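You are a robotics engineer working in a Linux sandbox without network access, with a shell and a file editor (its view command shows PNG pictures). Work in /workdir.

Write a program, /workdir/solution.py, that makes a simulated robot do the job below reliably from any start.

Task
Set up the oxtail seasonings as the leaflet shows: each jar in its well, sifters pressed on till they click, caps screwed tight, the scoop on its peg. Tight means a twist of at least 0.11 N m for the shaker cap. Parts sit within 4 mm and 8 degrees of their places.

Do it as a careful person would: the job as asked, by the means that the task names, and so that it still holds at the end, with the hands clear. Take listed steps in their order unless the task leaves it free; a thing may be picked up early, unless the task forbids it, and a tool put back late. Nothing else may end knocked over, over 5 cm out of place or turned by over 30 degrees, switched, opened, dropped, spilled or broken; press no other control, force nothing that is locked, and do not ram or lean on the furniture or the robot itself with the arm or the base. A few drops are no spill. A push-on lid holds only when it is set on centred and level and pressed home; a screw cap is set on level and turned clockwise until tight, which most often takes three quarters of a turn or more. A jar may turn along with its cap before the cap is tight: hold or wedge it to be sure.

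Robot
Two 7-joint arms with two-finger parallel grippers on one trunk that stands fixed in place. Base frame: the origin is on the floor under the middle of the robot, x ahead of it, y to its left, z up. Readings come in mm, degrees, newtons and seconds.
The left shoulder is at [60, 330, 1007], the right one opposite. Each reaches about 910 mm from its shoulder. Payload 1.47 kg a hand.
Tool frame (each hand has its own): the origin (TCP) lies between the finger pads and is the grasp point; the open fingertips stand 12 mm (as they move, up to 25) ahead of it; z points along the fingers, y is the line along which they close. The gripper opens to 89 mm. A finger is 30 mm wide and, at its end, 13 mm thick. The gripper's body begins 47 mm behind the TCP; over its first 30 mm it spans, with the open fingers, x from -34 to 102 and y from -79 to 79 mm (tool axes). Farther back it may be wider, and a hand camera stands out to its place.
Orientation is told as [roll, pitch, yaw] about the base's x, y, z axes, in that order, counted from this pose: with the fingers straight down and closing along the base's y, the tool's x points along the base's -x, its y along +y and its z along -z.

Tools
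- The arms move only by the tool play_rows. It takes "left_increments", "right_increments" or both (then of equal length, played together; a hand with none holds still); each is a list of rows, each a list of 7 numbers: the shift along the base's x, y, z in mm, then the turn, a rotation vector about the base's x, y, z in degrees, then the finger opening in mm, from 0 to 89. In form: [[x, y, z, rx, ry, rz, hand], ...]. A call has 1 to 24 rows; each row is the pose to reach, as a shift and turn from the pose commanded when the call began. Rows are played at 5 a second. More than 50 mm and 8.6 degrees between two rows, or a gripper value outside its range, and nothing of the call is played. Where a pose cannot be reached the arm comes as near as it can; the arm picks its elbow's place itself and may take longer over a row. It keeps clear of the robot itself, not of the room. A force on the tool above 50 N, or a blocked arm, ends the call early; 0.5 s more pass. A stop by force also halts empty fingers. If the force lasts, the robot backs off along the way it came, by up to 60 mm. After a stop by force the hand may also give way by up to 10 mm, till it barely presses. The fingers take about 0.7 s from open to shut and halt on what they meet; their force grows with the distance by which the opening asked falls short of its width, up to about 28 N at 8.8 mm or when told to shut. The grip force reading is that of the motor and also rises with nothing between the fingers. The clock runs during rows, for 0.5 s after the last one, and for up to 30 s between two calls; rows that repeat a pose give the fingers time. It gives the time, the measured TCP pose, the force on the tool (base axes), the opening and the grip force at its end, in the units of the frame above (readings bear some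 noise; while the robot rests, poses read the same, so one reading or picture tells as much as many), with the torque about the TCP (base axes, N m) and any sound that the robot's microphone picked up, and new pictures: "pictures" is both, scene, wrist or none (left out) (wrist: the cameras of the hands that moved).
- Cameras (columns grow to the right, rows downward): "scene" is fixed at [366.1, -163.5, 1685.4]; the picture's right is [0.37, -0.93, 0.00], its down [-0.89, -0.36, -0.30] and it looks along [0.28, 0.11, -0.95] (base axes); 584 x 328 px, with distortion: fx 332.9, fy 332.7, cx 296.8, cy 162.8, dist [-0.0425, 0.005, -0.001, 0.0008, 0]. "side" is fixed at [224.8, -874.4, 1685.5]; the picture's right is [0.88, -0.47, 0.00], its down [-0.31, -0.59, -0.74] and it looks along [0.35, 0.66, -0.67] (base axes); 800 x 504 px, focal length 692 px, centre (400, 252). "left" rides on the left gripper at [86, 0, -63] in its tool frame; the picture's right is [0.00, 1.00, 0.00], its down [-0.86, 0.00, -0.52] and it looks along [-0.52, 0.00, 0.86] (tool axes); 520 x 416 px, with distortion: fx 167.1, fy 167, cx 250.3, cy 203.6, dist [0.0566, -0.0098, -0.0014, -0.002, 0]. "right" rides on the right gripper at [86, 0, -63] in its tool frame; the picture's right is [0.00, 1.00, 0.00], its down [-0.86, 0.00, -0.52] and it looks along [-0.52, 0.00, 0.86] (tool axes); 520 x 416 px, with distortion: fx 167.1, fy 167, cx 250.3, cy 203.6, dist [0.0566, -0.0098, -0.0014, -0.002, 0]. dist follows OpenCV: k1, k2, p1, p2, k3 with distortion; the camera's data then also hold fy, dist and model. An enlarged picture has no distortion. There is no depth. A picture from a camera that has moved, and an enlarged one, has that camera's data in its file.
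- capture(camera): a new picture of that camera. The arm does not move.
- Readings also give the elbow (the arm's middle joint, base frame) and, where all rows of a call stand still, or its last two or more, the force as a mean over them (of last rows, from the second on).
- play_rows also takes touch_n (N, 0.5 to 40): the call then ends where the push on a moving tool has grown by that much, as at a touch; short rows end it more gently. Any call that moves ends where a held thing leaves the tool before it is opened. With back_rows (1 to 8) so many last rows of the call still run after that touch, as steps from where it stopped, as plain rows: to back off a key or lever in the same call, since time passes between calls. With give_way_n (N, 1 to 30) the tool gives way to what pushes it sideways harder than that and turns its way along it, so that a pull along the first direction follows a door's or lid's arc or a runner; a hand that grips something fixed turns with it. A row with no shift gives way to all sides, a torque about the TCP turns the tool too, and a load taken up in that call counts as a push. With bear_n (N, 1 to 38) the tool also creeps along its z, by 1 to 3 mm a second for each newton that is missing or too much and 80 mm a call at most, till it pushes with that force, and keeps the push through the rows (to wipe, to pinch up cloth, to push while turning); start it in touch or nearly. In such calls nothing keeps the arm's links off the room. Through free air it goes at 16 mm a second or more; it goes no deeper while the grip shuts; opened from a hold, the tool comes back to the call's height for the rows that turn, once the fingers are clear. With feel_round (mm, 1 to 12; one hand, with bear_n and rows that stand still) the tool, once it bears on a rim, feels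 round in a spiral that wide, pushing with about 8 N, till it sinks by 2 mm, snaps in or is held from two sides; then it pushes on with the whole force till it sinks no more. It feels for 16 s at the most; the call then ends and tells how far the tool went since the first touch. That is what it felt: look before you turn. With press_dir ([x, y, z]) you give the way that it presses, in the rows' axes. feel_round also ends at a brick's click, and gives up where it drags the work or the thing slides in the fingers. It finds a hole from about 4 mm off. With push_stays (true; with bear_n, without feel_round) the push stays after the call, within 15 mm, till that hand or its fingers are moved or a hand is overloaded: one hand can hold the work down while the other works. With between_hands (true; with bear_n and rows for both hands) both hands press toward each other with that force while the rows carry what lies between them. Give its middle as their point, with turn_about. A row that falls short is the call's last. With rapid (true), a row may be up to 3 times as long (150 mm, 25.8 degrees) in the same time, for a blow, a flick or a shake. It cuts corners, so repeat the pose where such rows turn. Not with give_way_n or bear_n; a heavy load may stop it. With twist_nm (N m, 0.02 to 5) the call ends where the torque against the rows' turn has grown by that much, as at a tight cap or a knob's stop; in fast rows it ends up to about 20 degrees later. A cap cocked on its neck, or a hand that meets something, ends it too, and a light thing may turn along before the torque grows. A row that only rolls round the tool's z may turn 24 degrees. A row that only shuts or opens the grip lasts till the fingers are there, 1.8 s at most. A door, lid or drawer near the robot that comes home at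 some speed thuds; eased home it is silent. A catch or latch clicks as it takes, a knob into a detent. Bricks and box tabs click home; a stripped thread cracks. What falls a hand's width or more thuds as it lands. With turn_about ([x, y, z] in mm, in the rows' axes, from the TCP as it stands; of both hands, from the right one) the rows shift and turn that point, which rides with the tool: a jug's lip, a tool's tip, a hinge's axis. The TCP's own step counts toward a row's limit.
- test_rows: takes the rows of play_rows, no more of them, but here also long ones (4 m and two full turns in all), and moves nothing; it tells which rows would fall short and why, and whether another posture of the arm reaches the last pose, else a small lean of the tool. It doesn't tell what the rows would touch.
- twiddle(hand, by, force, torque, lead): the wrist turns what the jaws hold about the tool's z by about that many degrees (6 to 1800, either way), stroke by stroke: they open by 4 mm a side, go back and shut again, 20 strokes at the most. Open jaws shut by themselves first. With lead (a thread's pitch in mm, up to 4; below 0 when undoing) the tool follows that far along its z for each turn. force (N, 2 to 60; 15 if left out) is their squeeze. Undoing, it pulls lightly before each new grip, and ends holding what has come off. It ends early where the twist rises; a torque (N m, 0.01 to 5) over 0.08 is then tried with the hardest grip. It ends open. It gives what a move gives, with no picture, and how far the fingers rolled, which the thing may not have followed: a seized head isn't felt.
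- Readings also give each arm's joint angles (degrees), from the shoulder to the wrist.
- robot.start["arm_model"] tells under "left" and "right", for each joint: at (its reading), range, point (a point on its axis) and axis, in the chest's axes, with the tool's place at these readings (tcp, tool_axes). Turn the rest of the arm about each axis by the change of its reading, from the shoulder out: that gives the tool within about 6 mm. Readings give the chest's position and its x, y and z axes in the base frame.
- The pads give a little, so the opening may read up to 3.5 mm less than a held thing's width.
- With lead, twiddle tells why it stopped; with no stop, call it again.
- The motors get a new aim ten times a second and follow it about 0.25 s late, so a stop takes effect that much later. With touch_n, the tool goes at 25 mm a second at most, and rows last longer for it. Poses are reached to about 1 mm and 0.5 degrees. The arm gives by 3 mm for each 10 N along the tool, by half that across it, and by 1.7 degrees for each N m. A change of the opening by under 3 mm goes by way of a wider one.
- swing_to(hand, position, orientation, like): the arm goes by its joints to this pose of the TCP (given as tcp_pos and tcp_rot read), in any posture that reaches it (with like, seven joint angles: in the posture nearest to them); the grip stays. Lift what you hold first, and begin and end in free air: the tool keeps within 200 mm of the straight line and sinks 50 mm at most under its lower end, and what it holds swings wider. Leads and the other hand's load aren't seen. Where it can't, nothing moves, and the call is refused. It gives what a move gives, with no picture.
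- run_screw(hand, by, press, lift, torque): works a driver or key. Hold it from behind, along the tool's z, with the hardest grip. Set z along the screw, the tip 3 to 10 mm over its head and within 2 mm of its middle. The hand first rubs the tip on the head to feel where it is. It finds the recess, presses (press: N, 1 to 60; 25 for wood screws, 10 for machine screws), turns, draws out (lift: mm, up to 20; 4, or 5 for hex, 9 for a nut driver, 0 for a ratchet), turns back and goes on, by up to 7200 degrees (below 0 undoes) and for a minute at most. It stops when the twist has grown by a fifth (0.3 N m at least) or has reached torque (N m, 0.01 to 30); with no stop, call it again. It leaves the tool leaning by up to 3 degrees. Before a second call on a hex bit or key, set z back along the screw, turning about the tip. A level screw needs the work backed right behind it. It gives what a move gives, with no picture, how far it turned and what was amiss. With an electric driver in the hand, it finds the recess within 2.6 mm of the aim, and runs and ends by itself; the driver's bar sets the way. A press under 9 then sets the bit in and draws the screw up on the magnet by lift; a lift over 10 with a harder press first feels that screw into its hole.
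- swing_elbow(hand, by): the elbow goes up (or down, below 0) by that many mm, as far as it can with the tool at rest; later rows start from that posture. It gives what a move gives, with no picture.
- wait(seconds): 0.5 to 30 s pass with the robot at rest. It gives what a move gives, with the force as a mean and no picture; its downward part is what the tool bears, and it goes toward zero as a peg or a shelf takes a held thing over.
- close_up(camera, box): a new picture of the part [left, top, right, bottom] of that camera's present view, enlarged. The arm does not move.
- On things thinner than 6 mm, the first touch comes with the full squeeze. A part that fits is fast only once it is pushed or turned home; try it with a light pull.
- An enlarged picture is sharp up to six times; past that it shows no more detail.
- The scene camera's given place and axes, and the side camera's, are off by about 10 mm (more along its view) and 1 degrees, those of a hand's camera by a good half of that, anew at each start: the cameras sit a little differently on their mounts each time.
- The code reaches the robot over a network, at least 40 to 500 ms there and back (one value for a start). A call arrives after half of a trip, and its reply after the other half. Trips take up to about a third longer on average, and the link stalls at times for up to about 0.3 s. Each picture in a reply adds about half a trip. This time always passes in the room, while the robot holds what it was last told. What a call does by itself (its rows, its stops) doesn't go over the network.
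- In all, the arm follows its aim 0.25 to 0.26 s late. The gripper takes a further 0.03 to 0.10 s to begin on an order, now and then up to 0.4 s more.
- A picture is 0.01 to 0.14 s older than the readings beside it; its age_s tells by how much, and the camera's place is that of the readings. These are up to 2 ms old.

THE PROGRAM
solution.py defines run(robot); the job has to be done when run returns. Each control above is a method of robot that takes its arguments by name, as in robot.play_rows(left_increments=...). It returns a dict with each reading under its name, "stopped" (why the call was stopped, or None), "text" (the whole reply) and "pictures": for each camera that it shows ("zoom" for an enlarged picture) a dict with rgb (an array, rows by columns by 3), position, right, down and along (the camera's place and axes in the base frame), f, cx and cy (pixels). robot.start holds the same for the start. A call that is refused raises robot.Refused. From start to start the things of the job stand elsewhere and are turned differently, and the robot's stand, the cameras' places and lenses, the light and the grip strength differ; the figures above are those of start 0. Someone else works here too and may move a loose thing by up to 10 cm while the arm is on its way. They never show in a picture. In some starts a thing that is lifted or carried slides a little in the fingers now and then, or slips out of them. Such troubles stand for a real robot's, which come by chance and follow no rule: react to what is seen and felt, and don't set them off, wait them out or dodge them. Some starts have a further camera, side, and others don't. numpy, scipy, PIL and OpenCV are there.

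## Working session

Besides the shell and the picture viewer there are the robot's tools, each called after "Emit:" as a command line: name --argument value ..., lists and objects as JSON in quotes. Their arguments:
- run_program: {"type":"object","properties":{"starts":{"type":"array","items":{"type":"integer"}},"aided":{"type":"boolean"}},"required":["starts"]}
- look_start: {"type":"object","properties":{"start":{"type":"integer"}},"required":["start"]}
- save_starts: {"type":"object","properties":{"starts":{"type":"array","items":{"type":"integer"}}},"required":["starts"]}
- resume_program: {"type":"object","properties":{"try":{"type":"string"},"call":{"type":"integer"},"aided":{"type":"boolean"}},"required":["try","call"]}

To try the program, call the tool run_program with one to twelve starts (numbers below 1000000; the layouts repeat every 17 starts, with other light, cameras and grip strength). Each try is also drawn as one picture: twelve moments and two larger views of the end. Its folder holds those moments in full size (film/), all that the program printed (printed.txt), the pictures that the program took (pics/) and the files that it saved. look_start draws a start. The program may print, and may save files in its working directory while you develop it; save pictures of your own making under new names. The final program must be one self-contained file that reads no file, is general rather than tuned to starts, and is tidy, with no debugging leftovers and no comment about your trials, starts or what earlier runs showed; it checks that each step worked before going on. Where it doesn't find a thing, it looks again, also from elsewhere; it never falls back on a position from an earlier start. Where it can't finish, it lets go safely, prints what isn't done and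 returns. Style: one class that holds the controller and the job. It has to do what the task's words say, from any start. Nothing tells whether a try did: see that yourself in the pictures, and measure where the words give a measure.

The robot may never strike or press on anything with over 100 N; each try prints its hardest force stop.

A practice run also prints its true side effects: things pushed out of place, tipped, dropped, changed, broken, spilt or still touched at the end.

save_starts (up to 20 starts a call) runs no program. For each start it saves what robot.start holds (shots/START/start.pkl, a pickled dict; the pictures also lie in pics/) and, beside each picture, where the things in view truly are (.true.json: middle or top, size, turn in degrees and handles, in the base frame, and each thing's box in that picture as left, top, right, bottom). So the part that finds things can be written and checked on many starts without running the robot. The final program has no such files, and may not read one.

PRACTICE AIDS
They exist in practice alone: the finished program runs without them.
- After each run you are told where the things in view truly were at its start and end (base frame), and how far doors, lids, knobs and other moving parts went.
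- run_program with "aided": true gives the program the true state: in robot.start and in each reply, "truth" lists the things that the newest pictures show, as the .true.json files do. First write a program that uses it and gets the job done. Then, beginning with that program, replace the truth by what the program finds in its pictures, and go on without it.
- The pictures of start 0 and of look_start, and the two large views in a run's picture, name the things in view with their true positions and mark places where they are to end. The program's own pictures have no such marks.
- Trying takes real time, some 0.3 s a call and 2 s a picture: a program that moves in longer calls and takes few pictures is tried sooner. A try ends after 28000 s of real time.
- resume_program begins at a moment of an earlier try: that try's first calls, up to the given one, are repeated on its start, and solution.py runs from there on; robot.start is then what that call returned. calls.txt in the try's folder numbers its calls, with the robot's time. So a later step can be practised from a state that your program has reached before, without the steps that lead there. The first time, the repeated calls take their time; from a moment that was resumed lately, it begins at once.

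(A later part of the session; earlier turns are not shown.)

Emit:
run_program --starts '[184,185,186,187,188,189,190,191,192,193,194,195]'

```text
start 184: the program ran to its end; ended at 847 s after 379 calls; force stops 0; side effects: none; picture: runs/045_start184/film.png
truly, at the start (base frame, mm): square curry jar middle [555.0, 190.0, 790.0], turned -158.0 degrees; square allspice jar middle [816.0, 335.0, 790.0], turned -133.0 degrees; measuring scoop middle [712.0, 238.0, 749.0], turned -171.0 degrees; sifter middle [569.0, 60.0, 744.0], turned 45.0 degrees; shaker cap middle [771.0, -247.0, 751.0], turned 107.0 degrees; sifter middle [829.0, -2.0, 744.0], turned -7.0 degrees; shaker cap middle [642.0, -114.0, 751.0], turned 32.0 degrees; pepper sauce pot middle [595.0, 690.0, 756.0], turned -90.0 degrees; large curried oxtail piece middle [586.0, -424.0, 761.0], turned 131.0 degrees
truly, at the end (base frame, mm): square curry jar middle [721.0, 105.0, 798.0], turned -91.0 degrees; square allspice jar middle [721.0, 17.0, 798.0], turned 179.0 degrees; measuring scoop middle [653.0, 60.0, 757.0], turned -89.0 degrees; sifter middle [721.0, 17.0, 847.0], turned 133.0 degrees; shaker cap middle [721.0, 105.0, 843.0], turned 16.0 degrees; sifter middle [721.0, 105.0, 847.0], turned -17.0 degrees; shaker cap middle [721.0, 17.0, 843.0], turned -109.0 degrees; small curried oxtail piece middle [583.0, -498.0, 761.0], turned -70.0 degrees; large curried oxtail piece middle [586.0, -424.0, 761.0], turned 131.0 degrees; large curried oxtail piece middle [587.0, -575.0, 761.0], turned 64.0 degrees; butcher tray middle [620.0, -500.0, 747.0], turned -90.0 degrees; large curried oxtail piece middle [654.0, -500.0, 761.0], turned -3.0 degrees; pepper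 sauce pot middle [595.0, 690.0, 756.0], turned -90.0 degrees
All steps are done.

start 185: the program ran to its end; ended at 644 s after 292 calls; force stops 0; side effects: none; picture: runs/045_start185/film.png
truly, at the start (base frame, mm): square curry jar middle [573.0, 59.0, 790.0], turned 162.0 degrees; square allspice jar middle [632.0, 255.0, 790.0], turned 66.0 degrees; measuring scoop middle [790.0, 231.0, 749.0], turned 32.0 degrees; sifter middle [706.0, -94.0, 744.0], turned 178.0 degrees; shaker cap middle [565.0, -114.0, 751.0], turned 23.0 degrees; sifter middle [757.0, -187.0, 744.0], turned 22.0 degrees; shaker cap middle [679.0, -246.0, 751.0], turned 169.0 degrees; pepper sauce pot middle [595.0, 690.0, 756.0], turned -90.0 degrees; large curried oxtail piece middle [586.0, -424.0, 761.0], turned 131.0 degrees; large curried oxtail piece middle [654.0, -425.0, 761.0], turned -70.0 degrees; small curried oxtail piece middle [583.0, -498.0, 761.0], turned -70.0 degrees
truly, at the end (base frame, mm): square curry jar middle [721.0, 104.0, 798.0], turned -92.0 degrees; square allspice jar middle [721.0, 16.0, 798.0], turned 178.0 degrees; measuring scoop middle [654.0, 60.0, 757.0], turned -90.0 degrees; sifter middle [721.0, 104.0, 847.0], turned 130.0 degrees; shaker cap middle [721.0, 104.0, 843.0], turned -25.0 degrees; sifter middle [721.0, 16.0, 847.0], turned 109.0 degrees; shaker cap middle [721.0, 16.0, 843.0], turned 90.0 degrees; small curried oxtail piece middle [583.0, -498.0, 761.0], turned -70.0 degrees; large curried oxtail piece middle [586.0, -424.0, 761.0], turned 131.0 degrees; large curried oxtail piece middle [587.0, -575.0, 761.0], turned 64.0 degrees; butcher tray middle [620.0, -500.0, 747.0], turned -90.0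 degrees; large curried oxtail piece middle [654.0, -500.0, 761.0], turned -3.0 degrees; pepper sauce pot middle [595.0, 690.0, 756.0], turned -90.0 degrees
All steps are done.

start 186: the program ran to its end; ended at 565 s after 298 calls; force stops 0; side effects: none; picture: runs/045_start186/film.png
truly, at the start (base frame, mm): square curry jar middle [707.0, 247.0, 790.0], turned 66.0 degrees; square allspice jar middle [779.0, 141.0, 790.0], turned -66.0 degrees; measuring scoop middle [600.0, 112.0, 749.0], turned -130.0 degrees; sifter middle [790.0, -194.0, 744.0], turned -144.0 degrees; shaker cap middle [683.0, -270.0, 751.0], turned -173.0 degrees; sifter middle [559.0, -223.0, 744.0], turned -125.0 degrees; shaker cap middle [571.0, -135.0, 751.0], turned -114.0 degrees; large curried oxtail piece middle [587.0, -524.0, 761.0], turned 131.0 degrees
truly, at the end (base frame, mm): square curry jar middle [721.0, 4.0, 798.0], turned 178.0 degrees; square allspice jar middle [721.0, -84.0, 798.0], turned -1.0 degrees; measuring scoop middle [654.0, -41.0, 757.0], turned -90.0 degrees; sifter middle [721.0, 4.0, 847.0], turned -85.0 degrees; shaker cap middle [721.0, 4.0, 843.0], turned 95.0 degrees; sifter middle [721.0, -84.0, 847.0], turned -23.0 degrees; shaker cap middle [721.0, -84.0, 843.0], turned 167.0 degrees; large curried oxtail piece middle [587.0, -524.0, 761.0], turned 131.0 degrees; small curried oxtail piece middle [583.0, -598.0, 761.0], turned -70.0 degrees; pepper sauce pot middle [595.0, 590.0, 756.0], turned -90.0 degrees; large curried oxtail piece middle [587.0, -675.0, 761.0], turned 64.0 degrees; butcher tray middle [620.0, -600.0, 747.0], turned -90.0 degrees; large curried oxtail piece middle [654.0, -525.0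, 761.0], turned -70.0 degrees
All steps are done.

start 187: the program ran to its end; ended at 263 s after 139 calls; force stops 0; side effects: none; picture: runs/045_start187/film.png
truly, at the start (base frame, mm): square curry jar middle [563.0, -100.0, 790.0], turned 85.0 degrees; square allspice jar middle [813.0, 41.0, 790.0], turned 12.0 degrees; measuring scoop middle [736.0, 124.0, 749.0], turned 165.0 degrees; sifter middle [831.0, -115.0, 744.0], turned -103.0 degrees; shaker cap middle [689.0, -263.0, 751.0], turned -156.0 degrees; sifter middle [654.0, -339.0, 744.0], turned 106.0 degrees; shaker cap middle [571.0, -186.0, 751.0], turned 116.0 degrees
truly, at the end (base frame, mm): square curry jar middle [721.0, 4.0, 798.0], turned 180.0 degrees; square allspice jar middle [721.0, -85.0, 798.0], turned 0.0 degrees; measuring scoop middle [736.0, 124.0, 749.0], turned 165.0 degrees; sifter middle [810.0, -29.0, 744.0], turned -114.0 degrees; shaker cap middle [689.0, -263.0, 751.0], turned -156.0 degrees; sifter middle [721.0, 4.0, 847.0], turned -149.0 degrees; shaker cap middle [571.0, -186.0, 751.0], turned 116.0 degrees; large curried oxtail piece middle [587.0, -524.0, 761.0], turned 131.0 degrees; small curried oxtail piece middle [583.0, -598.0, 761.0], turned -70.0 degrees; pepper sauce pot middle [595.0, 590.0, 756.0], turned -90.0 degrees; large curried oxtail piece middle [587.0, -675.0, 761.0], turned 64.0 degrees; butcher tray middle [620.0, -600.0, 747.0], turned -90.0 degrees; large curried oxtail piece middle [654.0, -525.0, 761.0], turned -70.0 degrees
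Not done: the sifter clicked on the allspice jar; the cap tight on the curry jar; the cap tight on the allspice jar; the scoop on its peg

start 188: the program ran to its end; ended at 648 s after 316 calls; force stops 0; side effects: none; picture: runs/045_start188/film.png
truly, at the start (base frame, mm): square curry jar middle [576.0, 53.0, 790.0], turned 82.0 degrees; square allspice jar middle [607.0, 275.0, 790.0], turned 136.0 degrees; measuring scoop middle [802.0, -16.0, 749.0], turned -65.0 degrees; sifter middle [565.0, 165.0, 744.0], turned -21.0 degrees; shaker cap middle [612.0, -79.0, 751.0], turned -174.0 degrees; sifter middle [553.0, -156.0, 744.0], turned -39.0 degrees; shaker cap middle [699.0, 226.0, 751.0], turned -120.0 degrees; large curried oxtail piece middle [586.0, -425.0, 761.0], turned 131.0 degrees; large curried oxtail piece middle [654.0, -425.0, 761.0], turned -70.0 degrees
truly, at the end (base frame, mm): square curry jar middle [721.0, 104.0, 798.0], turned 179.0 degrees; square allspice jar middle [721.0, 16.0, 798.0], turned 179.0 degrees; measuring scoop middle [653.0, 60.0, 757.0], turned -90.0 degrees; sifter middle [721.0, 104.0, 847.0], turned 102.0 degrees; shaker cap middle [721.0, 104.0, 843.0], turned 140.0 degrees; sifter middle [721.0, 16.0, 847.0], turned 75.0 degrees; shaker cap middle [721.0, 16.0, 843.0], turned 73.0 degrees; small curried oxtail piece middle [582.0, -499.0, 761.0], turned -70.0 degrees; large curried oxtail piece middle [586.0, -575.0, 761.0], turned 64.0 degrees; large curried oxtail piece middle [586.0, -425.0, 761.0], turned 131.0 degrees; butcher tray middle [620.0, -500.0, 747.0], turned -90.0 degrees; large curried oxtail piece middle [654.0, -500.0, 761.0], turned -3.0 degrees
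All steps are done.

start 189: the program ran to its end; ended at 797 s after 325 calls; force stops 0; side effects: none; picture: runs/045_start189/film.png
truly, at the start (base frame, mm): square curry jar middle [638.0, 242.0, 790.0], turned -121.0 degrees; square allspice jar middle [728.0, 268.0, 790.0], turned -13.0 degrees; measuring scoop middle [570.0, 51.0, 749.0], turned -86.0 degrees; sifter middle [859.0, -173.0, 744.0], turned -180.0 degrees; shaker cap middle [697.0, -313.0, 751.0], turned 64.0 degrees; sifter middle [605.0, -255.0, 744.0], turned -84.0 degrees; shaker cap middle [571.0, -115.0, 751.0], turned 92.0 degrees; pepper sauce pot middle [595.0, 690.0, 756.0], turned -90.0 degrees; large curried oxtail piece middle [586.0, -424.0, 761.0], turned 131.0 degrees
truly, at the end (base frame, mm): square curry jar middle [721.0, 104.0, 798.0], turned -2.0 degrees; square allspice jar middle [721.0, 17.0, 798.0], turned 89.0 degrees; measuring scoop middle [654.0, 60.0, 757.0], turned -89.0 degrees; sifter middle [721.0, 17.0, 847.0], turned 178.0 degrees; shaker cap middle [721.0, 104.0, 843.0], turned 3.0 degrees; sifter middle [721.0, 104.0, 847.0], turned 35.0 degrees; shaker cap middle [721.0, 17.0, 843.0], turned 12.0 degrees; small curried oxtail piece middle [583.0, -498.0, 761.0], turned -70.0 degrees; large curried oxtail piece middle [586.0, -424.0, 761.0], turned 131.0 degrees; large curried oxtail piece middle [587.0, -575.0, 761.0], turned 64.0 degrees; butcher tray middle [620.0, -500.0, 747.0], turned -90.0 degrees; large curried oxtail piece middle [654.0, -500.0, 761.0], turned -3.0 degrees; pepper sauce pot middle [595.0, 690.0, 756.0], turned -90.0 degrees
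All steps are done.

start 190: the program ran to its end; ended at 647 s after 308 calls; force stops 0; side effects: none; picture: runs/045_start190/film.png
truly, at the start (base frame, mm): square curry jar middle [552.0, 228.0, 790.0], turned 135.0 degrees; square allspice jar middle [687.0, 418.0, 790.0], turned 152.0 degrees; measuring scoop middle [657.0, -22.0, 749.0], turned 128.0 degrees; sifter middle [740.0, -150.0, 744.0], turned 142.0 degrees; shaker cap middle [551.0, -10.0, 751.0], turned 32.0 degrees; sifter middle [610.0, -216.0, 744.0], turned -56.0 degrees; shaker cap middle [798.0, -22.0, 751.0], turned 99.0 degrees; large curried oxtail piece middle [586.0, -324.0, 761.0], turned 131.0 degrees; large curried oxtail piece middle [654.0, -325.0, 761.0], turned -70.0 degrees; small curried oxtail piece middle [583.0, -398.0, 761.0], turned -70.0 degrees; butcher tray middle [620.0, -400.0, 747.0], turned -90.0 degrees; large curried oxtail piece middle [654.0, -400.0, 761.0], turned -3.0 degrees; large curried oxtail piece middle [587.0, -475.0, 761.0], turned 64.0 degrees
truly, at the end (base frame, mm): square curry jar middle [721.0, 204.0, 798.0], turned 88.0 degrees; square allspice jar middle [721.0, 116.0, 798.0], turned 88.0 degrees; measuring scoop middle [653.0, 160.0, 757.0], turned -89.0 degrees; sifter middle [721.0, 116.0, 847.0], turned -145.0 degrees; shaker cap middle [721.0, 204.0, 843.0], turned -104.0 degrees; sifter middle [721.0, 204.0, 847.0], turned -104.0 degrees; shaker cap middle [721.0, 116.0, 843.0], turned -95.0 degrees; large curried oxtail piece middle [587.0, -475.0, 761.0], turned 64.0 degrees; small curried oxtail piece middle [583.0, -398.0, 761.0], turned -70.0 degrees; large curried oxtail piece middle [586.0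, -324.0, 761.0], turned 131.0 degrees; butcher tray middle [620.0, -400.0, 747.0], turned -90.0 degrees; small curried oxtail piece middle [654.0, -476.0, 761.0], turned -3.0 degrees
All steps are done.

start 191: the program ran to its end; ended at 565 s after 275 calls; force stops 0; side effects: none; picture: runs/045_start191/film.png
truly, at the start (base frame, mm): square curry jar middle [575.0, 50.0, 790.0], turned -106.0 degrees; square allspice jar middle [613.0, 331.0, 790.0], turned -137.0 degrees; measuring scoop middle [716.0, 354.0, 749.0], turned 79.0 degrees; sifter middle [622.0, -30.0, 744.0], turned 30.0 degrees; shaker cap middle [718.0, -124.0, 751.0], turned 89.0 degrees; sifter middle [717.0, -39.0, 744.0], turned 171.0 degrees; shaker cap middle [653.0, -139.0, 751.0], turned 179.0 degrees; pepper sauce pot middle [595.0, 740.0, 756.0], turned -90.0 degrees; large curried oxtail piece middle [586.0, -375.0, 761.0], turned 131.0 degrees; large curried oxtail piece middle [654.0, -375.0, 761.0], turned -70.0 degrees; small curried oxtail piece middle [582.0, -449.0, 761.0], turned -70.0 degrees
truly, at the end (base frame, mm): square curry jar middle [721.0, 154.0, 798.0], turned -91.0 degrees; square allspice jar middle [721.0, 66.0, 798.0], turned 179.0 degrees; measuring scoop middle [654.0, 108.0, 757.0], turned -90.0 degrees; sifter middle [721.0, 154.0, 847.0], turned 88.0 degrees; shaker cap middle [721.0, 154.0, 843.0], turned -167.0 degrees; sifter middle [721.0, 66.0, 847.0], turned 140.0 degrees; shaker cap middle [721.0, 66.0, 843.0], turned -18.0 degrees; large curried oxtail piece middle [586.0, -525.0, 761.0], turned 64.0 degrees; small curried oxtail piece middle [582.0, -449.0, 761.0], turned -70.0 degrees; large curried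 oxtail piece middle [586.0, -375.0, 761.0], turned 131.0 degrees; butcher tray middle [620.0, -450.0, 747.0], turned -90.0 degrees; small curried oxtail piece middle [654.0, -526.0, 761.0], turned -3.0 degrees
All steps are done.

start 192: the program ran to its end; ended at 790 s after 351 calls; force stops 0; side effects: none; picture: runs/045_start192/film.png
truly, at the start (base frame, mm): square curry jar middle [578.0, 266.0, 790.0], turned 60.0 degrees; square allspice jar middle [826.0, 185.0, 790.0], turned 25.0 degrees; measuring scoop middle [710.0, -77.0, 749.0], turned 93.0 degrees; sifter middle [752.0, 237.0, 744.0], turned 104.0 degrees; shaker cap middle [560.0, 140.0, 751.0], turned -161.0 degrees; sifter middle [831.0, -60.0, 744.0], turned -4.0 degrees; shaker cap middle [607.0, -148.0, 751.0], turned 150.0 degrees; large curried oxtail piece middle [586.0, -525.0, 761.0], turned 64.0 degrees; small curried oxtail piece middle [654.0, -526.0, 761.0], turned -3.0 degrees; small curried oxtail piece middle [582.0, -449.0, 761.0], turned -70.0 degrees; butcher tray middle [620.0, -450.0, 747.0], turned -90.0 degrees; large curried oxtail piece middle [654.0, -450.0, 761.0], turned -3.0 degrees; large curried oxtail piece middle [586.0, -375.0, 761.0], turned 131.0 degrees; large curried oxtail piece middle [654.0, -375.0, 761.0], turned -70.0 degrees
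truly, at the end (base frame, mm): square curry jar middle [721.0, 154.0, 798.0], turned -2.0 degrees; square allspice jar middle [721.0, 66.0, 798.0], turned -91.0 degrees; measuring scoop middle [654.0, 109.0, 757.0], turned -90.0 degrees; sifter middle [721.0, 66.0, 847.0], turned 94.0 degrees; shaker cap middle [721.0, 154.0, 843.0], turned 62.0 degrees; sifter middle [721.0, 154.0, 847.0], turned 13.0 degrees; shaker cap middle [721.0, 66.0, 843.0], turned -17.0 degrees; large curried oxtail piece middle [586.0, -525.0, 761.0], turned 64.0 degrees; small curried oxtail piece middle [582.0, -449.0, 761.0], turned -70.0 degrees; large curried oxtail piece middle [586.0, -375.0, 761.0], turned 131.0 degrees; butcher tray middle [620.0, -450.0, 747.0], turned -90.0 degrees
All steps are done.

start 193: the program ran to its end; ended at 651 s after 323 calls; force stops 0; side effects: none; picture: runs/045_start193/film.png
truly, at the start (base frame, mm): square curry jar middle [581.0, 219.0, 790.0], turned 47.0 degrees; square allspice jar middle [695.0, 183.0, 790.0], turned 84.0 degrees; measuring scoop middle [563.0, -21.0, 749.0], turned -71.0 degrees; sifter middle [838.0, -49.0, 744.0], turned 9.0 degrees; shaker cap middle [729.0, -322.0, 751.0], turned -120.0 degrees; sifter middle [557.0, -194.0, 744.0], turned 80.0 degrees; shaker cap middle [717.0, -221.0, 751.0], turned 17.0 degrees; pepper sauce pot middle [595.0, 640.0, 756.0], turned -90.0 degrees; large curried oxtail piece middle [586.0, -474.0, 761.0], turned 131.0 degrees; large curried oxtail piece middle [654.0, -475.0, 761.0], turned -70.0 degrees; small curried oxtail piece middle [583.0, -548.0, 761.0], turned -70.0 degrees; large curried oxtail piece middle [654.0, -550.0, 761.0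], turned -3.0 degrees; butcher tray middle [620.0, -550.0, 747.0], turned -90.0 degrees; large curried oxtail piece middle [587.0, -625.0, 761.0], turned 64.0 degrees; small curried oxtail piece middle [654.0, -626.0, 761.0], turned -3.0 degrees
truly, at the end (base frame, mm): square curry jar middle [721.0, 55.0, 798.0], turned 89.0 degrees; square allspice jar middle [721.0, -34.0, 798.0], turned 178.0 degrees; measuring scoop middle [654.0, 9.0, 757.0], turned -90.0 degrees; sifter middle [721.0, 55.0, 847.0], turned -8.0 degrees; shaker cap middle [721.0, 55.0, 843.0], turned 167.0 degrees; sifter middle [721.0, -34.0, 847.0], turned 174.0 degrees; shaker cap middle [721.0, -34.0, 843.0], turned -82.0 degrees; large curried oxtail piece middle [586.0, -474.0, 761.0], turned 131.0 degrees; small curried oxtail piece middle [583.0, -548.0, 761.0], turned -70.0 degrees; large curried oxtail piece middle [587.0, -625.0, 761.0], turned 64.0 degrees; pepper sauce pot middle [595.0, 640.0, 756.0], turned -90.0 degrees; butcher tray middle [620.0, -550.0, 747.0], turned -90.0 degrees; large curried oxtail piece middle [654.0, -475.0, 761.0], turned -70.0 degrees
All steps are done.

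start 194: the program ran to its end; ended at 686 s after 345 calls; force stops 0; side effects: none; picture: runs/045_start194/film.png
truly, at the start (base frame, mm): square curry jar middle [563.0, 152.0, 790.0], turned -49.0 degrees; square allspice jar middle [738.0, 171.0, 790.0], turned -103.0 degrees; measuring scoop middle [825.0, -59.0, 749.0], turned -76.0 degrees; sifter middle [584.0, 5.0, 744.0], turned 84.0 degrees; shaker cap middle [627.0, -218.0, 751.0], turned 83.0 degrees; sifter middle [680.0, -396.0, 744.0], turned -34.0 degrees; shaker cap middle [733.0, -213.0, 751.0], turned 173.0 degrees
truly, at the end (base frame, mm): square curry jar middle [721.0, 4.0, 798.0], turned -2.0 degrees; square allspice jar middle [721.0, -84.0, 798.0], turned -91.0 degrees; measuring scoop middle [654.0, -40.0, 757.0], turned -90.0 degrees; sifter middle [721.0, -84.0, 847.0], turned 69.0 degrees; shaker cap middle [721.0, 4.0, 843.0], turned -9.0 degrees; sifter middle [721.0, 4.0, 847.0], turned 71.0 degrees; shaker cap middle [721.0, -84.0, 843.0], turned 114.0 degrees; large curried oxtail piece middle [587.0, -524.0, 761.0], turned 131.0 degrees; small curried oxtail piece middle [583.0, -598.0, 761.0], turned -70.0 degrees; pepper sauce pot middle [595.0, 590.0, 756.0], turned -90.0 degrees; large curried oxtail piece middle [587.0, -675.0, 761.0], turned 64.0 degrees; butcher tray middle [620.0, -600.0, 747.0], turned -90.0 degrees; large curried oxtail piece middle [654.0, -525.0, 761.0], turned -70.0 degrees
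All steps are done.

start 195: the program ran to its end; ended at 690 s after 337 calls; force stops 0; side effects: none; picture: runs/045_start195/film.png
truly, at the start (base frame, mm): square curry jar middle [714.0, 369.0, 790.0], turned 4.0 degrees; square allspice jar middle [719.0, 270.0, 790.0], turned -15.0 degrees; measuring scoop middle [813.0, 10.0, 749.0], turned 75.0 degrees; sifter middle [571.0, 65.0, 744.0], turned -161.0 degrees; shaker cap middle [559.0, -60.0, 751.0], turned -91.0 degrees; sifter middle [721.0, -61.0, 744.0], turned 70.0 degrees; shaker cap middle [580.0, -150.0, 751.0], turned -56.0 degrees
truly, at the end (base frame, mm): square curry jar middle [721.0, 154.0, 798.0], turned -1.0 degrees; square allspice jar middle [721.0, 66.0, 798.0], turned -1.0 degrees; measuring scoop middle [653.0, 110.0, 757.0], turned -90.0 degrees; sifter middle [721.0, 154.0, 847.0], turned -101.0 degrees; shaker cap middle [721.0, 154.0, 843.0], turned 148.0 degrees; sifter middle [721.0, 66.0, 847.0], turned 24.0 degrees; shaker cap middle [721.0, 66.0, 843.0], turned 169.0 degrees; large curried oxtail piece middle [586.0, -525.0, 761.0], turned 64.0 degrees; small curried oxtail piece middle [582.0, -449.0, 761.0], turned -70.0 degrees; large curried oxtail piece middle [586.0, -375.0, 761.0], turned 131.0 degrees; butcher tray middle [620.0, -450.0, 747.0], turned -90.0 degrees
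All steps are done.
```

View /workdir/runs/045_start187/film.png

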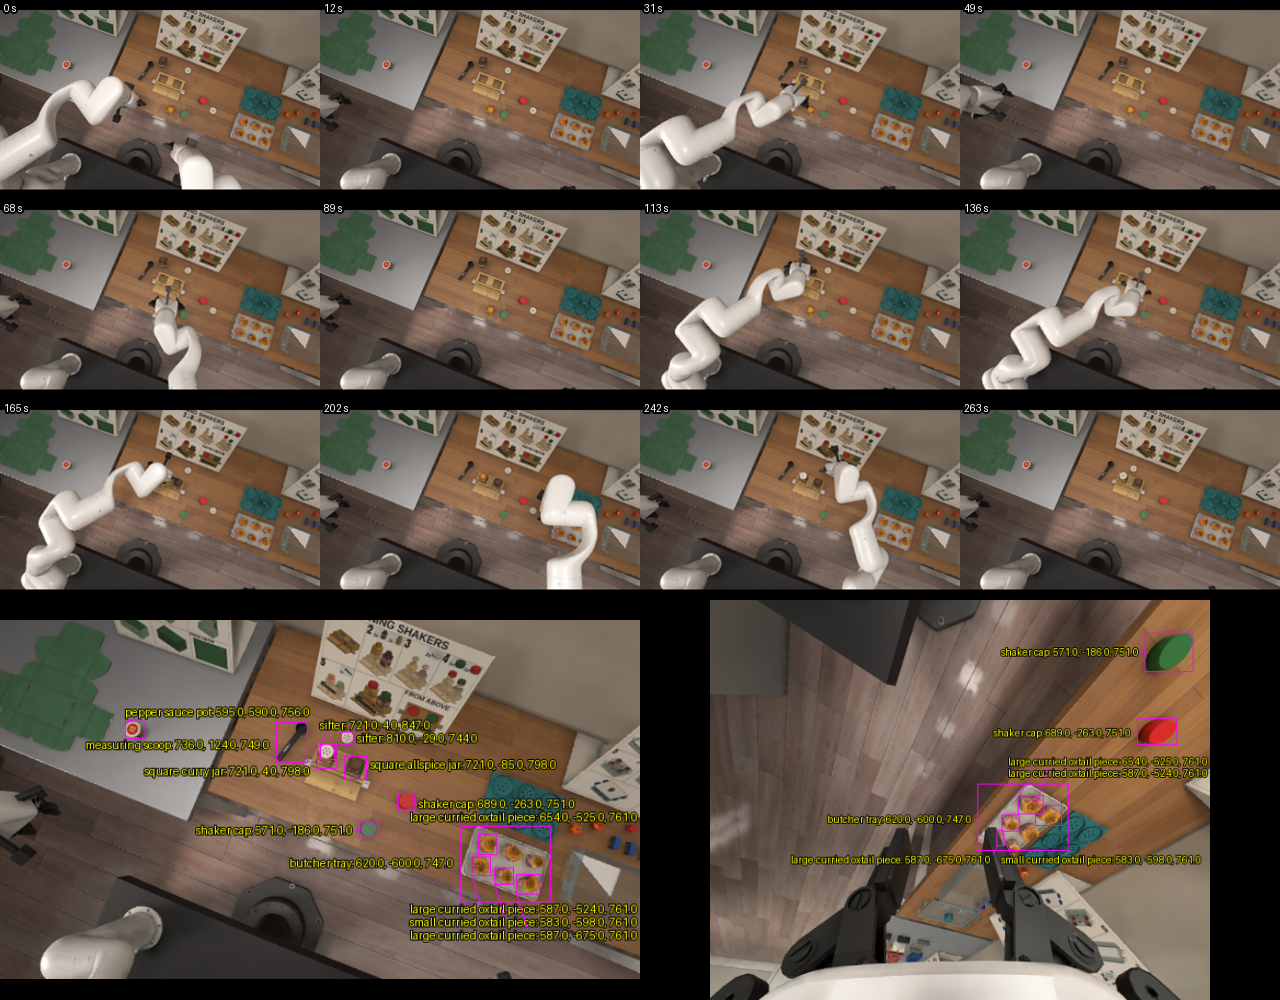

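```bash
cd /workdir; cut -c1-150 runs/045_start187/calls.txt | tail -50; ls runs/045_start187/pics | tail -30
```

```text
90 164.9 s close_up
91 168.8 s play_rows
92 170.2 s play_rows
93 171.5 s play_rows
94 172.8 s play_rows
95 179.0 s play_rows
96 180.5 s play_rows
97 182.3 s play_rows
98 182.5 s close_up
99 185.2 s test_rows
100 190.1 s play_rows
101 192.4 s play_rows
102 192.8 s test_rows
103 197.5 s play_rows
104 202.3 s play_rows
105 204.0 s play_rows
106 204.2 s close_up
107 208.6 s play_rows
108 208.8 s close_up
109 211.4 s play_rows
110 213.1 s play_rows
111 214.4 s play_rows
112 216.1 s play_rows
113 217.7 s play_rows
114 218.3 s test_rows
115 223.0 s play_rows
116 224.3 s play_rows
117 224.5 s close_up
118 227.7 s play_rows
119 229.0 s play_rows
120 230.3 s play_rows
121 231.7 s play_rows
122 234.3 s play_rows
123 235.8 s play_rows
124 237.7 s play_rows
125 237.9 s close_up
126 239.6 s test_rows
127 242.3 s play_rows
128 242.5 s close_up
129 246.7 s play_rows
130 246.9 s close_up
131 247.6 s test_rows
132 252.2 s play_rows
133 254.1 s play_rows
134 257.8 s swing_to
135 257.9 s capture
136 258.5 s close_up
137 259.6 s close_up
138 260.6 s close_up
139 262.8 s close_up
100_zoom.json
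100_zoom.png
102_zoom.json
102_zoom.png
112_zoom.json
112_zoom.png
121_zoom.json
121_zoom.png
131_zoom.json
131_zoom.png
133_zoom.json
133_zoom.png
143_zoom.json
143_zoom.png
152_zoom.json
152_zoom.png
156_zoom.json
156_zoom.png
158_zoom.json
158_zoom.png
164_scene.json
164_scene.png
165_zoom.json
165_zoom.png
166_zoom.json
166_zoom.png
167_zoom.json
167_zoom.png
168_zoom.json
168_zoom.png
```

```bash
cd /workdir && cat src/f_room.py
```

```text
# ---------------------------------------------------------------- what the hand must keep clear of
# A lump is a box (low corner, high corner) swollen sideways by a radius.

def lump(low, high, radius=0.0):
    return np.array(low, float), np.array(high, float), radius


def post(x, y, radius, height):
    return lump((x, y, 0), (x, y, height), radius)


LUMPS = {
    'rack': [lump((-61.2, -82.1, 0), (61, 82.1, PLATE_TOP - 5)), lump((-7.1, -82.1, 0), (61, 82.1, BLOCK_TOP - 3)),
             lump((-10.5, -104, 0), (12.3, 104, 5)), post(*PEG, 3, 25), lump((-53.2, -13, 0), (-27.4, -7, 10))],
    'jar': [lump((-21, -21, 0), (21, 21, 82), 2), post(0, 0, 19, JAR_HEIGHT)],
    'sifter': [post(0, 0, 19, SIFTER_HEIGHT)],
    'cap': [post(0, 0, 23, CAP_HEIGHT)],
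    'scoop': [lump((-35, -7.5, 0), (69.4, 7.5, HANDLE_HEIGHT)), post(BOWL_X, 0, 18, 18)],
    'leaflet': [lump((0, -212, 0), (140, 212, 300))],
}
# What a fallen thing may rest on, in the rack's frame.
FLOORS = [lump((-900, -900, -90), (900, 900, 0)), lump((-61.2, -82.1, 0), (61, 82.1, PLATE_TOP)),
          lump((-7.1, -82.1, 0), (61, 82.1, BLOCK_TOP))]


def bounds(lumps, margin=0.0):
    return [box(low - (radius, radius, 0) - margin, high + (radius, radius, 0) + margin) for low, high, radius in lumps]


def lump_distance(points, lumps):
    nearest = np.full(len(points), np.inf)
    for low, high, radius in lumps:
        x, y, z = np.maximum(low - points, points - high).T
        level = np.hypot(np.maximum(x, 0), np.maximum(y, 0)) + np.minimum(np.maximum(x, y), 0) - radius
        nearest = np.minimum(nearest, np.hypot(np.maximum(level, 0), np.maximum(z, 0))
                             + np.minimum(np.maximum(level, z), 0))
    return nearest


def clearance(points, obstacles, enough=40.0):
    """Least distance from the points to obstacles, given as (pose, lumps); no more than enough."""
    least = enough
    for pose, lumps in obstacles:
        local = carry(inverse(pose), points)
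        boxes = np.array(bounds(lumps, least))
        local = local[((local > boxes[:, 0].min(0)) & (local < boxes[:, 1].max(0))).all(1)]
        if len(local):
            least = min(least, lump_distance(local, lumps).min())
    return least


def wrist_room(shoulder, pose, obstacles):
    """Clearance of the wrist and the forearm's end from all obstacles that are lower than they."""
    end = wrist(shoulder, pose)
    points = np.array([end, end + 60 * unit(shoulder - end)])
    low = [(place, lumps) for place, lumps in obstacles if lumps is not LUMPS['leaflet']]
    return clearance(points, low, WRIST_RADIUS + 20) - WRIST_RADIUS if end[2] < shoulder[2] else 20.0


def lump_skin(lumps):
    points = []
    for low, high, radius in lumps:
        rim = ring(0 * Z, radius, 12 if radius > 3 else 1)[:, 0]
        points.append((skin([(low, high)], 10.0)[:, None] + rim).reshape(-1, 3))
    return np.unique(np.concatenate(points), axis=0)


# ---------------------------------------------------------------- ways to take hold

WIDTHS = {'jar': 46.0, 'sifter': 38.0, 'cap': 46.0, 'scoop': 15.0}
BOWL_WIDTH = 36.0
PITCHES = (0, -5, 5, -10, 10, -15, 15, -20, 20, -25, 25, -30, -35, -40, -45, -50)
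# Turns that lay a thing on its top or side, each with how far below its middle its grips then count from.
OVERTURNS = {'jar': [(90 * Y, 54), (-90 * Y, 54)], 'scoop': [(90 * X, 6), (180 * X, 6), (-90 * X, 6)],
             'sifter': [(180 * X, 4.5), (90 * Y, 10), (-90 * Y, 10)],
             'cap': [(180 * X, 11.5), (90 * Y, 13), (-90 * Y, 13)]}


def low_grip(width, pitch, floor, rise, along=0.0, spin=0.0):
    """A grip near the fingertips. Their lowest corner is floor above the thing's foot, and the pads
    meet the upright through the given place at most rise above that."""
    sine = np.sin(np.radians(pitch))
    x = np.sign(sine) * max(15 - rise / max(abs(sine), 1e-6), 0)
    height = floor + 15 * abs(sine) - x * sine
    return tool_pose((along, 0, height), spin, pitch) @ shift(-x, 0, -tip_depth(width))


def grips(kind, pitch):
    """Tool poses, in the thing's own frame, with which it can be put in its place; each with a cost."""
    if kind == 'jar':
        return [(0, tool_pose((0, 0, 68), 0, pitch))]
    if kind == 'sifter':
        return [(0, low_grip(WIDTHS[kind], pitch, 1.3, 2.0))]
    if kind == 'cap':
        return [(0, low_grip(WIDTHS[kind], pitch, 4.0, 5.0))]
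    return [(cost + (spin == 0) * 2, low_grip(WIDTHS[kind], pitch, 3.0, 2.5, along, spin))
            for cost, along in ((0, -12.5), (2, 32)) for spin in (180, 0)]


def makeshift_grips(kind, pitch, tilt):
    """All grips that serve to move a thing aside, also when it lies on its top or side."""
    found = grips(kind, pitch)
    if kind == 'scoop' and 4 < tilt < 30:
        found += [(8 + abs(roll) / 2, frame(rotvec=roll * X) @ low_grip(WIDTHS[kind], pitch, 5.0, 1.0, along, spin))
                  for roll in (0, 8, -8, 16, -16, 24, -24) for along in (-12.5, 10, 32, 50) for spin in (180, 0)]
    elif MODELS[kind]['period'] is None:
        found += [(8 + abs(roll), frame(rotvec=roll * X) @ low_grip(WIDTHS[kind], pitch, MIDDLE[kind], 1.0))
                  for roll in (0, 4, -4)]
    if tilt > 30:
        found += [(cost + 3, frame(MIDDLE[kind] * Z, turn) @ shift(z=-depth) @ grip)
                  for turn, depth in OVERTURNS[kind] for cost, grip in found]
        if kind == 'jar':
            # It is stood up most easily with the fingers pointing toward its foot and the camera on that side.
            # Leaning the hand about the jar's axis reaches farther; the pads then turn the jar square to them.
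            found = [(cost + np.clip(70 * (grip[2, 2] + 0.76), 0, 25) + 20 * (grip[2, 0] > 0.3) + 3 * abs(lean),
                      frame(rotvec=lean * Z) @ grip) for cost, grip in found for lean in (0, 9, -9, 18, -18)]
    elif kind == 'scoop':
        found += [(3 + abs(skew) / 12, low_grip(BOWL_WIDTH, pitch, 3.0, 4.0, BOWL_X, spin + skew))
                  for spin in (180, 0) for skew in (0, -12, 12, -24, 24)]
    return found


def squared(kind, grip):
    """The grip once the pads have turned the thing square to themselves."""
    closing = grip[:3, 1]
    level = np.round(closing) if kind == 'jar' else closing * ((1, 1, 0) if abs(closing[2]) < 0.7 else Z)
    return frame(rotvec=Rotation.align_vectors([level], [closing])[0].as_rotvec(degrees=True)) @ grip


def width_at(kind, grip):
    """How wide a thing is between the pads of this grip."""
    return BOWL_WIDTH if kind == 'scoop' and carry(grip, 24 * Z)[0] < -32 else WIDTHS[kind]


def alike(kind, pose):
    """The poses in which a thing of this kind lies just as in the given one."""
    period = MODELS[kind]['period'] or 15.0
    return [pose @ upright((0, 0, 0), yaw) for yaw in np.arange(0, 360, period)]


def awkwardness(shoulder, poses):
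    """How near the arm comes to the end of its reach or of its last joint; infinite if it would pass one."""
    if not all(reachable(shoulder, pose) for pose in poses):
        return np.inf
    spare = STRETCH - max(stretch(shoulder, pose) for pose in poses)
    return max(0, 12 - spare) / 2 + max(0, abs(twist(shoulder, poses[0]) - 180) - 110) / 12


def hanging(pose):
    """The pose with the fingers turned straight down, the shortest way."""
    turn = Rotation.align_vectors([-Z], [pose[:3, 2]])[0].as_rotvec(degrees=True)
    return nudged(pose, (0, 0, 0, *turn))


def blend(start, end, share):
    pose = frame(rotvec=turn_between(start, end) * share) @ start
    pose[:3, 3] = start[:3, 3] + (end[:3, 3] - start[:3, 3]) * share
    return pose


def steps(start, end, stride, turn=6.0):
    """Poses from just after start up to end, at most stride (mm) and turn (degrees) apart."""
    count = int(max(np.linalg.norm(end[:3, 3] - start[:3, 3]) / stride,
                    np.linalg.norm(turn_between(start, end)) / turn) - 1e-6) + 1
    return [blend(start, end, k / count) for k in range(1, count + 1)]


def arch(shoulder, start, goal, spin, height, back, stride, sag=None, nearest=0.0):
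    """A way that rises to a height and draws back, crosses over while it spins by so much, and comes down.

    sag(pose) tells how much lower than a pose it should cross there; it draws back no farther than x = nearest.
    """
    angles = tool_angles(start)
    change = np.r_[spin, (tool_angles(goal) - angles)[1:]]
    first, last = (np.array([np.clip(nearest, x - back, x), y, height]) for x, y in (start[:2, 3], goal[:2, 3]))
    count = int(max(np.linalg.norm(last - first) / stride, np.linalg.norm(change) / 6.0)) + 1
    over = [within_reach(shoulder, tool_pose(first + (last - first) * k / count, *(angles + change * k / count)))
            for k in range(count + 1)]
    if sag:
        most = np.array([min(sag(over[0]), height - start[2, 3])] + [sag(pose) for pose in over[1:-1]]
                        + [min(sag(over[-1]), height - goal[2, 3])])
        over = [shift(z=-(most + 45 * np.abs(np.arange(count + 1) - k)).min()) @ pose for k, pose in enumerate(over)]
    corners = [start] + over + [goal]
    return [pose for a, b in zip(corners, corners[1:]) if not np.allclose(a, b, atol=1e-3)
            for pose in steps(a, b, 1.2 * stride, 6.5)]
```

```bash
cd /workdir && cat dev/monte.py && cat dev/lib.py | head -40 && nproc && cat dev/aid.py
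```

```text
"""monte.py FIRST LAST: the job's planning on random layouts, with teleports in place of moves"""
exec(open('/workdir/dev/lib.py').read()); load_job()
from multiprocessing import Pool
L=pickle.load(open('/workdir/tmp/layouts.pkl','rb'))
class Dry(Job):
    def take(s,name,hand,grip,source):
        s.held,s.in_hand=name,inverse(grip); del s.things[name]; s.aim[hand]=source@grip; return True
    def hand_over(s,giver): s.ev.append('handover '+s.held); return giver
    def set_down(s,hand):
        p=s.free_place(hand); s.ev.append('aside '+s.held)
        if p is None: raise RuntimeError('no free place for '+s.held)
        s.things[s.held]=p; s.held=None
    def push_clear(s,name):
        p=s.best_push(name); s.ev.append('push '+name+('' if p is None else f' {p[0]} {tool_angles(p[1]).round()} {(p[2]-p[1])[:2,3].round()}'))
        if p is None: return False
        d=(p[2]-p[1])[:3,3]; s.things[name]=frame(d-12*unit(d))@s.things[name]; return True
    def seat(s,hand,place): s.held=None; return True
    def confirm(s,hand,name,place): s.things[name]=upright(place[:3,3],heading(place[:3,0])); return True
    def press_on(s,n): return True
    def screw_tight(s,cap,jar): return s.strokes(cap) is not None
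    def get_bearings(s): return True
    def survey(s): return True
RANGE=dict(jar=((542,835),(-80,300)),scoop=((560,830),(-200,290)),sifter=((548,862),(-385,180)),cap=((548,810),(-385,180)))
def layout(seed):
    rng=np.random.default_rng(seed); n=int(rng.integers(17)); j=Dry(Fake(n)); s=L[n]
    j.table=s['table']; r=s['things']['rack']; j.things={'rack':r}; j.ev=[]
    j.leaflet=upright((rng.choice([850,875,890,900,900]),r[1,3]+rng.uniform(-60,60),j.table),rng.uniform(-4,4))
    for name in rng.permutation(list(SEARCH_ORDER)):
        name=str(name); k=KINDS[name]; (a,b),(c,d)=RANGE[k]
        while True:
            p=upright((rng.uniform(a,b),r[1,3]+rng.uniform(c,d),j.table),rng.uniform(0,360)); pts=carry(p,lump_skin(LUMPS[k]))
            if pts[:,0].min()>515 and clearance(pts,[(r,LUMPS['rack'])])>8 and clearance(pts,j.obstacles('rack'))>25: break
        j.things[name]=p
    return j
def one(seed):
    j=layout(seed); first=dict(j.things)
    try: j.work()
    except RuntimeError as e: j.ev.append(str(e))
    ry=first['rack'][1,3]
    return seed,j.undone[:1],j.ev,(f'rack {ry:.0f} leaf {j.leaflet[0,3]:.0f} '+' '.join(f"{a[:2]}{p[0,3]:.0f},{p[1,3]-ry:.0f}"+(f'/{heading(p[:3,0]):.0f}' if KINDS[a] in('jar','scoop') else '') for a,p in first.items() if a!='rack'))
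if __name__=='__main__':
    seeds=range(int(sys.argv[1]),int(sys.argv[2])) if len(sys.argv)==3 else map(int,sys.argv[2].split(','))
    bad=n=0
    for seed,undone,ev,text in Pool(2).imap(one,seeds):
        n+=1
        bad+=bool(undone)
        if undone or any('push' in e for e in ev): print(seed,undone,ev,text,flush=True)
    print(bad,'of',n)
import glob,pickle,sys,json
for f in sorted(glob.glob('/workdir/src/[a-y]_*.py')): exec(compile(open(f).read(),f,'exec'))
np.set_printoptions(precision=2,suppress=True,linewidth=170)
def draw(view,model,pose,im=None,k=2,col=(0,255,0)):
    if im is None: im=cv2.resize(view['rgb'].astype(np.uint8)[:,:,::-1],None,fx=k,fy=k,interpolation=cv2.INTER_CUBIC)
    p,_=visible_edges(view,model,pose)
    for u in project(view,carry(pose,p)): cv2.circle(im,tuple(np.round(((u+.5)*k-.5)*8).astype(int)),8,col,-1,cv2.LINE_AA,3)
    return im
def tile(ims,n,name,size=None):
    h=max(i.shape[0] for i in ims); w=max(i.shape[1] for i in ims)
    out=np.zeros((h*((len(ims)+n-1)//n),w*n,3),np.uint8)
    for k,i in enumerate(ims): out[k//n*h:k//n*h+i.shape[0],k%n*w:k%n*w+i.shape[1]]=i
    if size: out=cv2.resize(out,None,fx=size,fy=size,interpolation=cv2.INTER_AREA)
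    cv2.imwrite('/workdir/tmp/'+name+'.png',out)
def pics(run,start='*'):
    A=pickle.load(open(sorted(glob.glob(f'/workdir/runs/{run}_start{start}/pics.pkl'))[-1],'rb'))
    for a in A:
        if 'jpg' in a['pic']: a['pic']['rgb']=cv2.imdecode(a['pic']['jpg'],1)
    return A
def review(a):
    v=make_view(dict(rgb=a['pic']['rgb'],f=a['f'][0],fy=a['f'][1],cx=a['centre'][0]+.5,cy=a['centre'][1]+.5),a['pose'],a['screens']); v['tool']=a.get('tool'); return v
class Fake:
    def __init__(s,n): s.start=pickle.load(open(f'/workdir/shots/{n}/start.pkl','rb'))
def load_job():
    import os,time
    g=globals(); exec(compile(open('/workdir/src/z_job.py').read(),'z_job','exec'),g)
    exec(compile(open('/workdir/dev/aid.py').read().replace("open('log.txt', 'w')","sys.stdout"),'aid','exec'),g)
def state(run,start,key=None,call=None):
    S=pickle.load(open(sorted(glob.glob(f'/workdir/runs/{run}_start{start}/states.pkl'))[-1],'rb'))
    k=[k for k in S if k[0]==key and (call is None or k[1]==call)][0]
    j=Job(Fake(int(start)%17 if int(start)>56 else int(start))); j.__dict__.update(S[k][0]); return j,S[k][1]
2


import copy, pickle, time, traceback
STATES = {}
CUT = [800, 1900]
LOG = open('log.txt', 'w')
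PICS = []
def log(*a):
    print(' '.join(map(str, a)).replace(', ', ','), file=LOG, flush=True)
def r1(v): return (np.round(np.asarray(v, float), 1) + 0.0).tolist()
TRUE = {'square curry jar': 'jar', 'square allspice jar': 'jar', 'sifter': 'sifter', 'shaker cap': 'cap', 'measuring scoop': 'scoop'}
MID = {'jar': 50.3, 'sifter': 4.4, 'cap': 11.4, 'scoop': 9}
def off(truth, name, pose):
    """estimate minus truth"""
    if pose is None or not truth: return ''
    k = KINDS[name]; c = carry(pose, MID[k] * Z)
    T = [t for t in truth if TRUE.get(t['name']) == k]
    if not T: return 'no truth'
    t = min(T, key=lambda t: np.linalg.norm(c - t['centre']))
    return f"off{r1(c - t['centre'])} yaw{wrap(heading(pose[:3,0]) - t['yaw'], MODELS[k]['period'] or 1e-3):.0f} tilt{tilt_of(pose):.0f}/{t['tilt']}"
class Spy:
    def __init__(self, robot): self.r = robot; self.start = robot.start; self.Refused = robot.Refused; self.truth = robot.start.get('truth'); self.n = 0
    def __getattr__(self, k):
        def call(**a):
            try: out = getattr(self.r, k)(**a)
            except self.Refused as e: log('  ! REFUSED', k, e); raise
            if k == 'swing_to': log('  ! swing', a['hand'], out[a['hand'] + '_joint angles'], out['stopped'])
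            if k == 'test_rows' and 'every row is in reach' not in out: log('  ! test', out['text'][:200].split('\n')[0])
            self.truth = out.get('truth'); self.n += 1
            if self.n > CUT[0] or out.get("time", 0) > CUT[1]: raise RuntimeError('practice cut off')
            return out
        return call
def save(): pickle.dump(PICS, open('pics.pkl', 'wb')); pickle.dump(STATES, open('states.pkl', 'wb'))
def resumed(robot, number, state=None):
    spy = Spy(robot); now = robot.start
    spy.start = pickle.load(open(f'/workdir/shots/{number}/start.pkl', 'rb'))
    job = Aid(spy); job.now = now; job.aim = {h: job.tool(h) for h in SIDES}
    job.__dict__.update(state or {})
    return job
def true_of(truth, name, near):
    return min((t for t in truth if TRUE.get(t['name']) == KINDS[name]), key=lambda t: np.linalg.norm(near - np.array(t['centre'])))
_fit, _polish = fit_standing, polish
LAST = {}
def polish(*a, **k):
    out = _polish(*a, **k); LAST['pose'], LAST['share'] = out[0]; return out
_fallen, _held = fit_fallen, fit_held
def fit_held(*a):
    out = _held(*a); LAST['held'] = out[1]; return out
def fit_fallen(views, kind, *a):
    pose, share = _fallen(views, kind, *a)
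    PICS[-1].update(fit=pose, name={'jar': 'curry', 'cap': 'red'}.get(kind, kind))
    log(f'  p{len(PICS) - 1} fallen', kind, f'{share:.2f}', r1(carry(pose, MIDDLE[kind] * Z)), f'tilt {tilt_of(pose):.0f}', off(PICS[-1]['truth'], PICS[-1]['name'].replace('sifter', 'first sifter'), pose))
    return pose, share
def short(v):
    if isinstance(v, np.ndarray) and v.shape == (4, 4): return str(np.round(v[:3, 3]).astype(int).tolist())
    if isinstance(v, (str, int, float, bool, np.bool_, type(None))): return str(v)
    return '.'
def traced(name):
    def method(self, *a, **k):
        log(f'>{name}', *map(short, a), f"@{getattr(self.robot, 'n', 0)}")
        STATES[(name, getattr(self.robot, 'n', 0))] = copy.deepcopy(({k: v for k, v in self.__dict__.items() if k not in ('robot', 'now', 'lenses', 'gaps')}, a))
        STATES[(name, getattr(self.robot, 'n', 0))][0]['gaps'] = self.gaps
        out = getattr(super(Aid, self), name)(*a, **k)
        if (isinstance(out, (bool, np.bool_)) and not out) or name in ('calibrate_hand', 'screw_tight'): log(f'<{name}', short(out))
        return out
    return method
class Aid(Job):
    def play(self, hand, poses, trust=1.0, **options):
        ok = super().play(hand, poses, trust, **options)
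        n = self.now; t = self.tool(hand); goal = poses[-1]
        err = np.r_[t[:3,3]-goal[:3,3], np.linalg.norm(turn_between(goal,t))]
        flag = not ok or n.get('heard') or options.keys() - {'touch_n'} or np.linalg.norm(err) > 6 or np.linalg.norm(n[hand + '_force']) > 4.5
        log('  !' if flag else '  .', f"{n['time']:.0f}s #{self.robot.n} {hand[0]} n{len(poses)} {options or ''} at{r1(t[:3,3])} a{np.round(tool_angles(t)).astype(int).tolist()} e{r1(err)} F{r1(n.get(hand+'_mean force', n[hand+'_force']))} T{n[hand+'_torque']} w{n[hand+'_width']} j{np.round(n[hand+'_joint angles'][:3]).astype(int).tolist()}",
            (n['stopped'] or '').split('): ')[-1][:40], *[f'{k[-12:]}={v}' for k, v in n.items() if k not in self.robot.start and k not in ('stopped', 'text') and 'allow a turn' not in k and 'mean force' not in k and 'stopped' not in k and k != 'truth'])
        return ok
    def look(self, camera, centre=None, radius=0.0):
        v = super().look(camera, centre, radius)
        PICS.append(dict(camera=camera, things=dict(self.things), held=self.held, in_hand=self.in_hand, truth=self.robot.truth, time=self.now['time'], radius=radius,
                         pic=dict(jpg=cv2.imencode('.jpg', v['rgb'].clip(0, 255).astype(np.uint8), [1, 95, cv2.IMWRITE_JPEG_SAMPLING_FACTOR, cv2.IMWRITE_JPEG_SAMPLING_FACTOR_444])[1]), **{k: v[k] for k in v if k in ('pose', 'f', 'centre', 'tool', 'screens')}))
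        return v
    def examine(self, camera, name, guess, *a):
        pose = super().examine(camera, name, guess, *a)
        PICS[-1].update(name=name, guess=guess, args=a, fit=LAST['pose'], share=LAST['share'], ok=pose is not None)
        log(f'  p{len(PICS) - 1} examine', camera, name, f"{LAST['share']:.2f}", 'moved', r1((LAST['pose'] - guess)[:3, 3]), off(self.robot.truth, name, LAST['pose']), '' if pose is not None else 'REJECTED')
        return pose
    def meetings(self, giver):
        out = super().meetings(giver)
        log('  meetings', len(out), [(r1((p @ inverse(self.in_hand))[:3, 2]), r1((p @ g)[:3, 2]), round(twist(self.shoulder[giver], p @ inverse(self.in_hand))), round(twist(self.shoulder[OTHER[giver]], p @ g))) for p, g in out[:1]])
        return out
    def measure_held(self, hand):
        before = self.in_hand
        out = super().measure_held(hand); tool = PICS[-1]['tool']
        PICS[-1].update(name=self.held, fit=tool @ self.in_hand, guess=tool @ before)
        log(f'  p{len(PICS) - 1} held', out, f"{LAST['held']:.2f}", r1((self.in_hand - before)[:3, 3]), f'{np.linalg.norm(turn_between(before, self.in_hand)):.0f}', 'prior', off(self.robot.truth, self.held, tool @ before), 'now', off(self.robot.truth, self.held, tool @ self.in_hand))
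        return out
    def take(self, name, hand, grip, source):
        log('>take', name, hand, np.round(tool_angles(source @ grip)).tolist(), r1(grip[:3, 3]), f'@{self.robot.n}')
        out = super().take(name, hand, grip, source)
        if not out: log('<take False')
        return out
    def calibrate_hand(self, hand):
        out = super().calibrate_hand(hand); c = self.correction[hand]
        log('calibrated', hand, r1(c[:3, 3]), np.round(turn_between(np.eye(4), c), 2).tolist(), None if out is None else (r1(out[:3, 3]), round(heading(out[:3, 0]), 2)))
        return out
for _n in ('push_clear', 'hand_over', 'inspect', 'grasp', 'put', 'put_aside', 'survey', 'screw_tight', 'confirm', 'feel_in', 'seat', 'set_down', 'press_on', 'hover', 'seat_cap', 'seat_jar', 'seat_sifter', 'seat_scoop'): setattr(Aid, _n, traced(_n))
def run(robot):
    try: Aid(Spy(robot)).run()
    finally: save()
```

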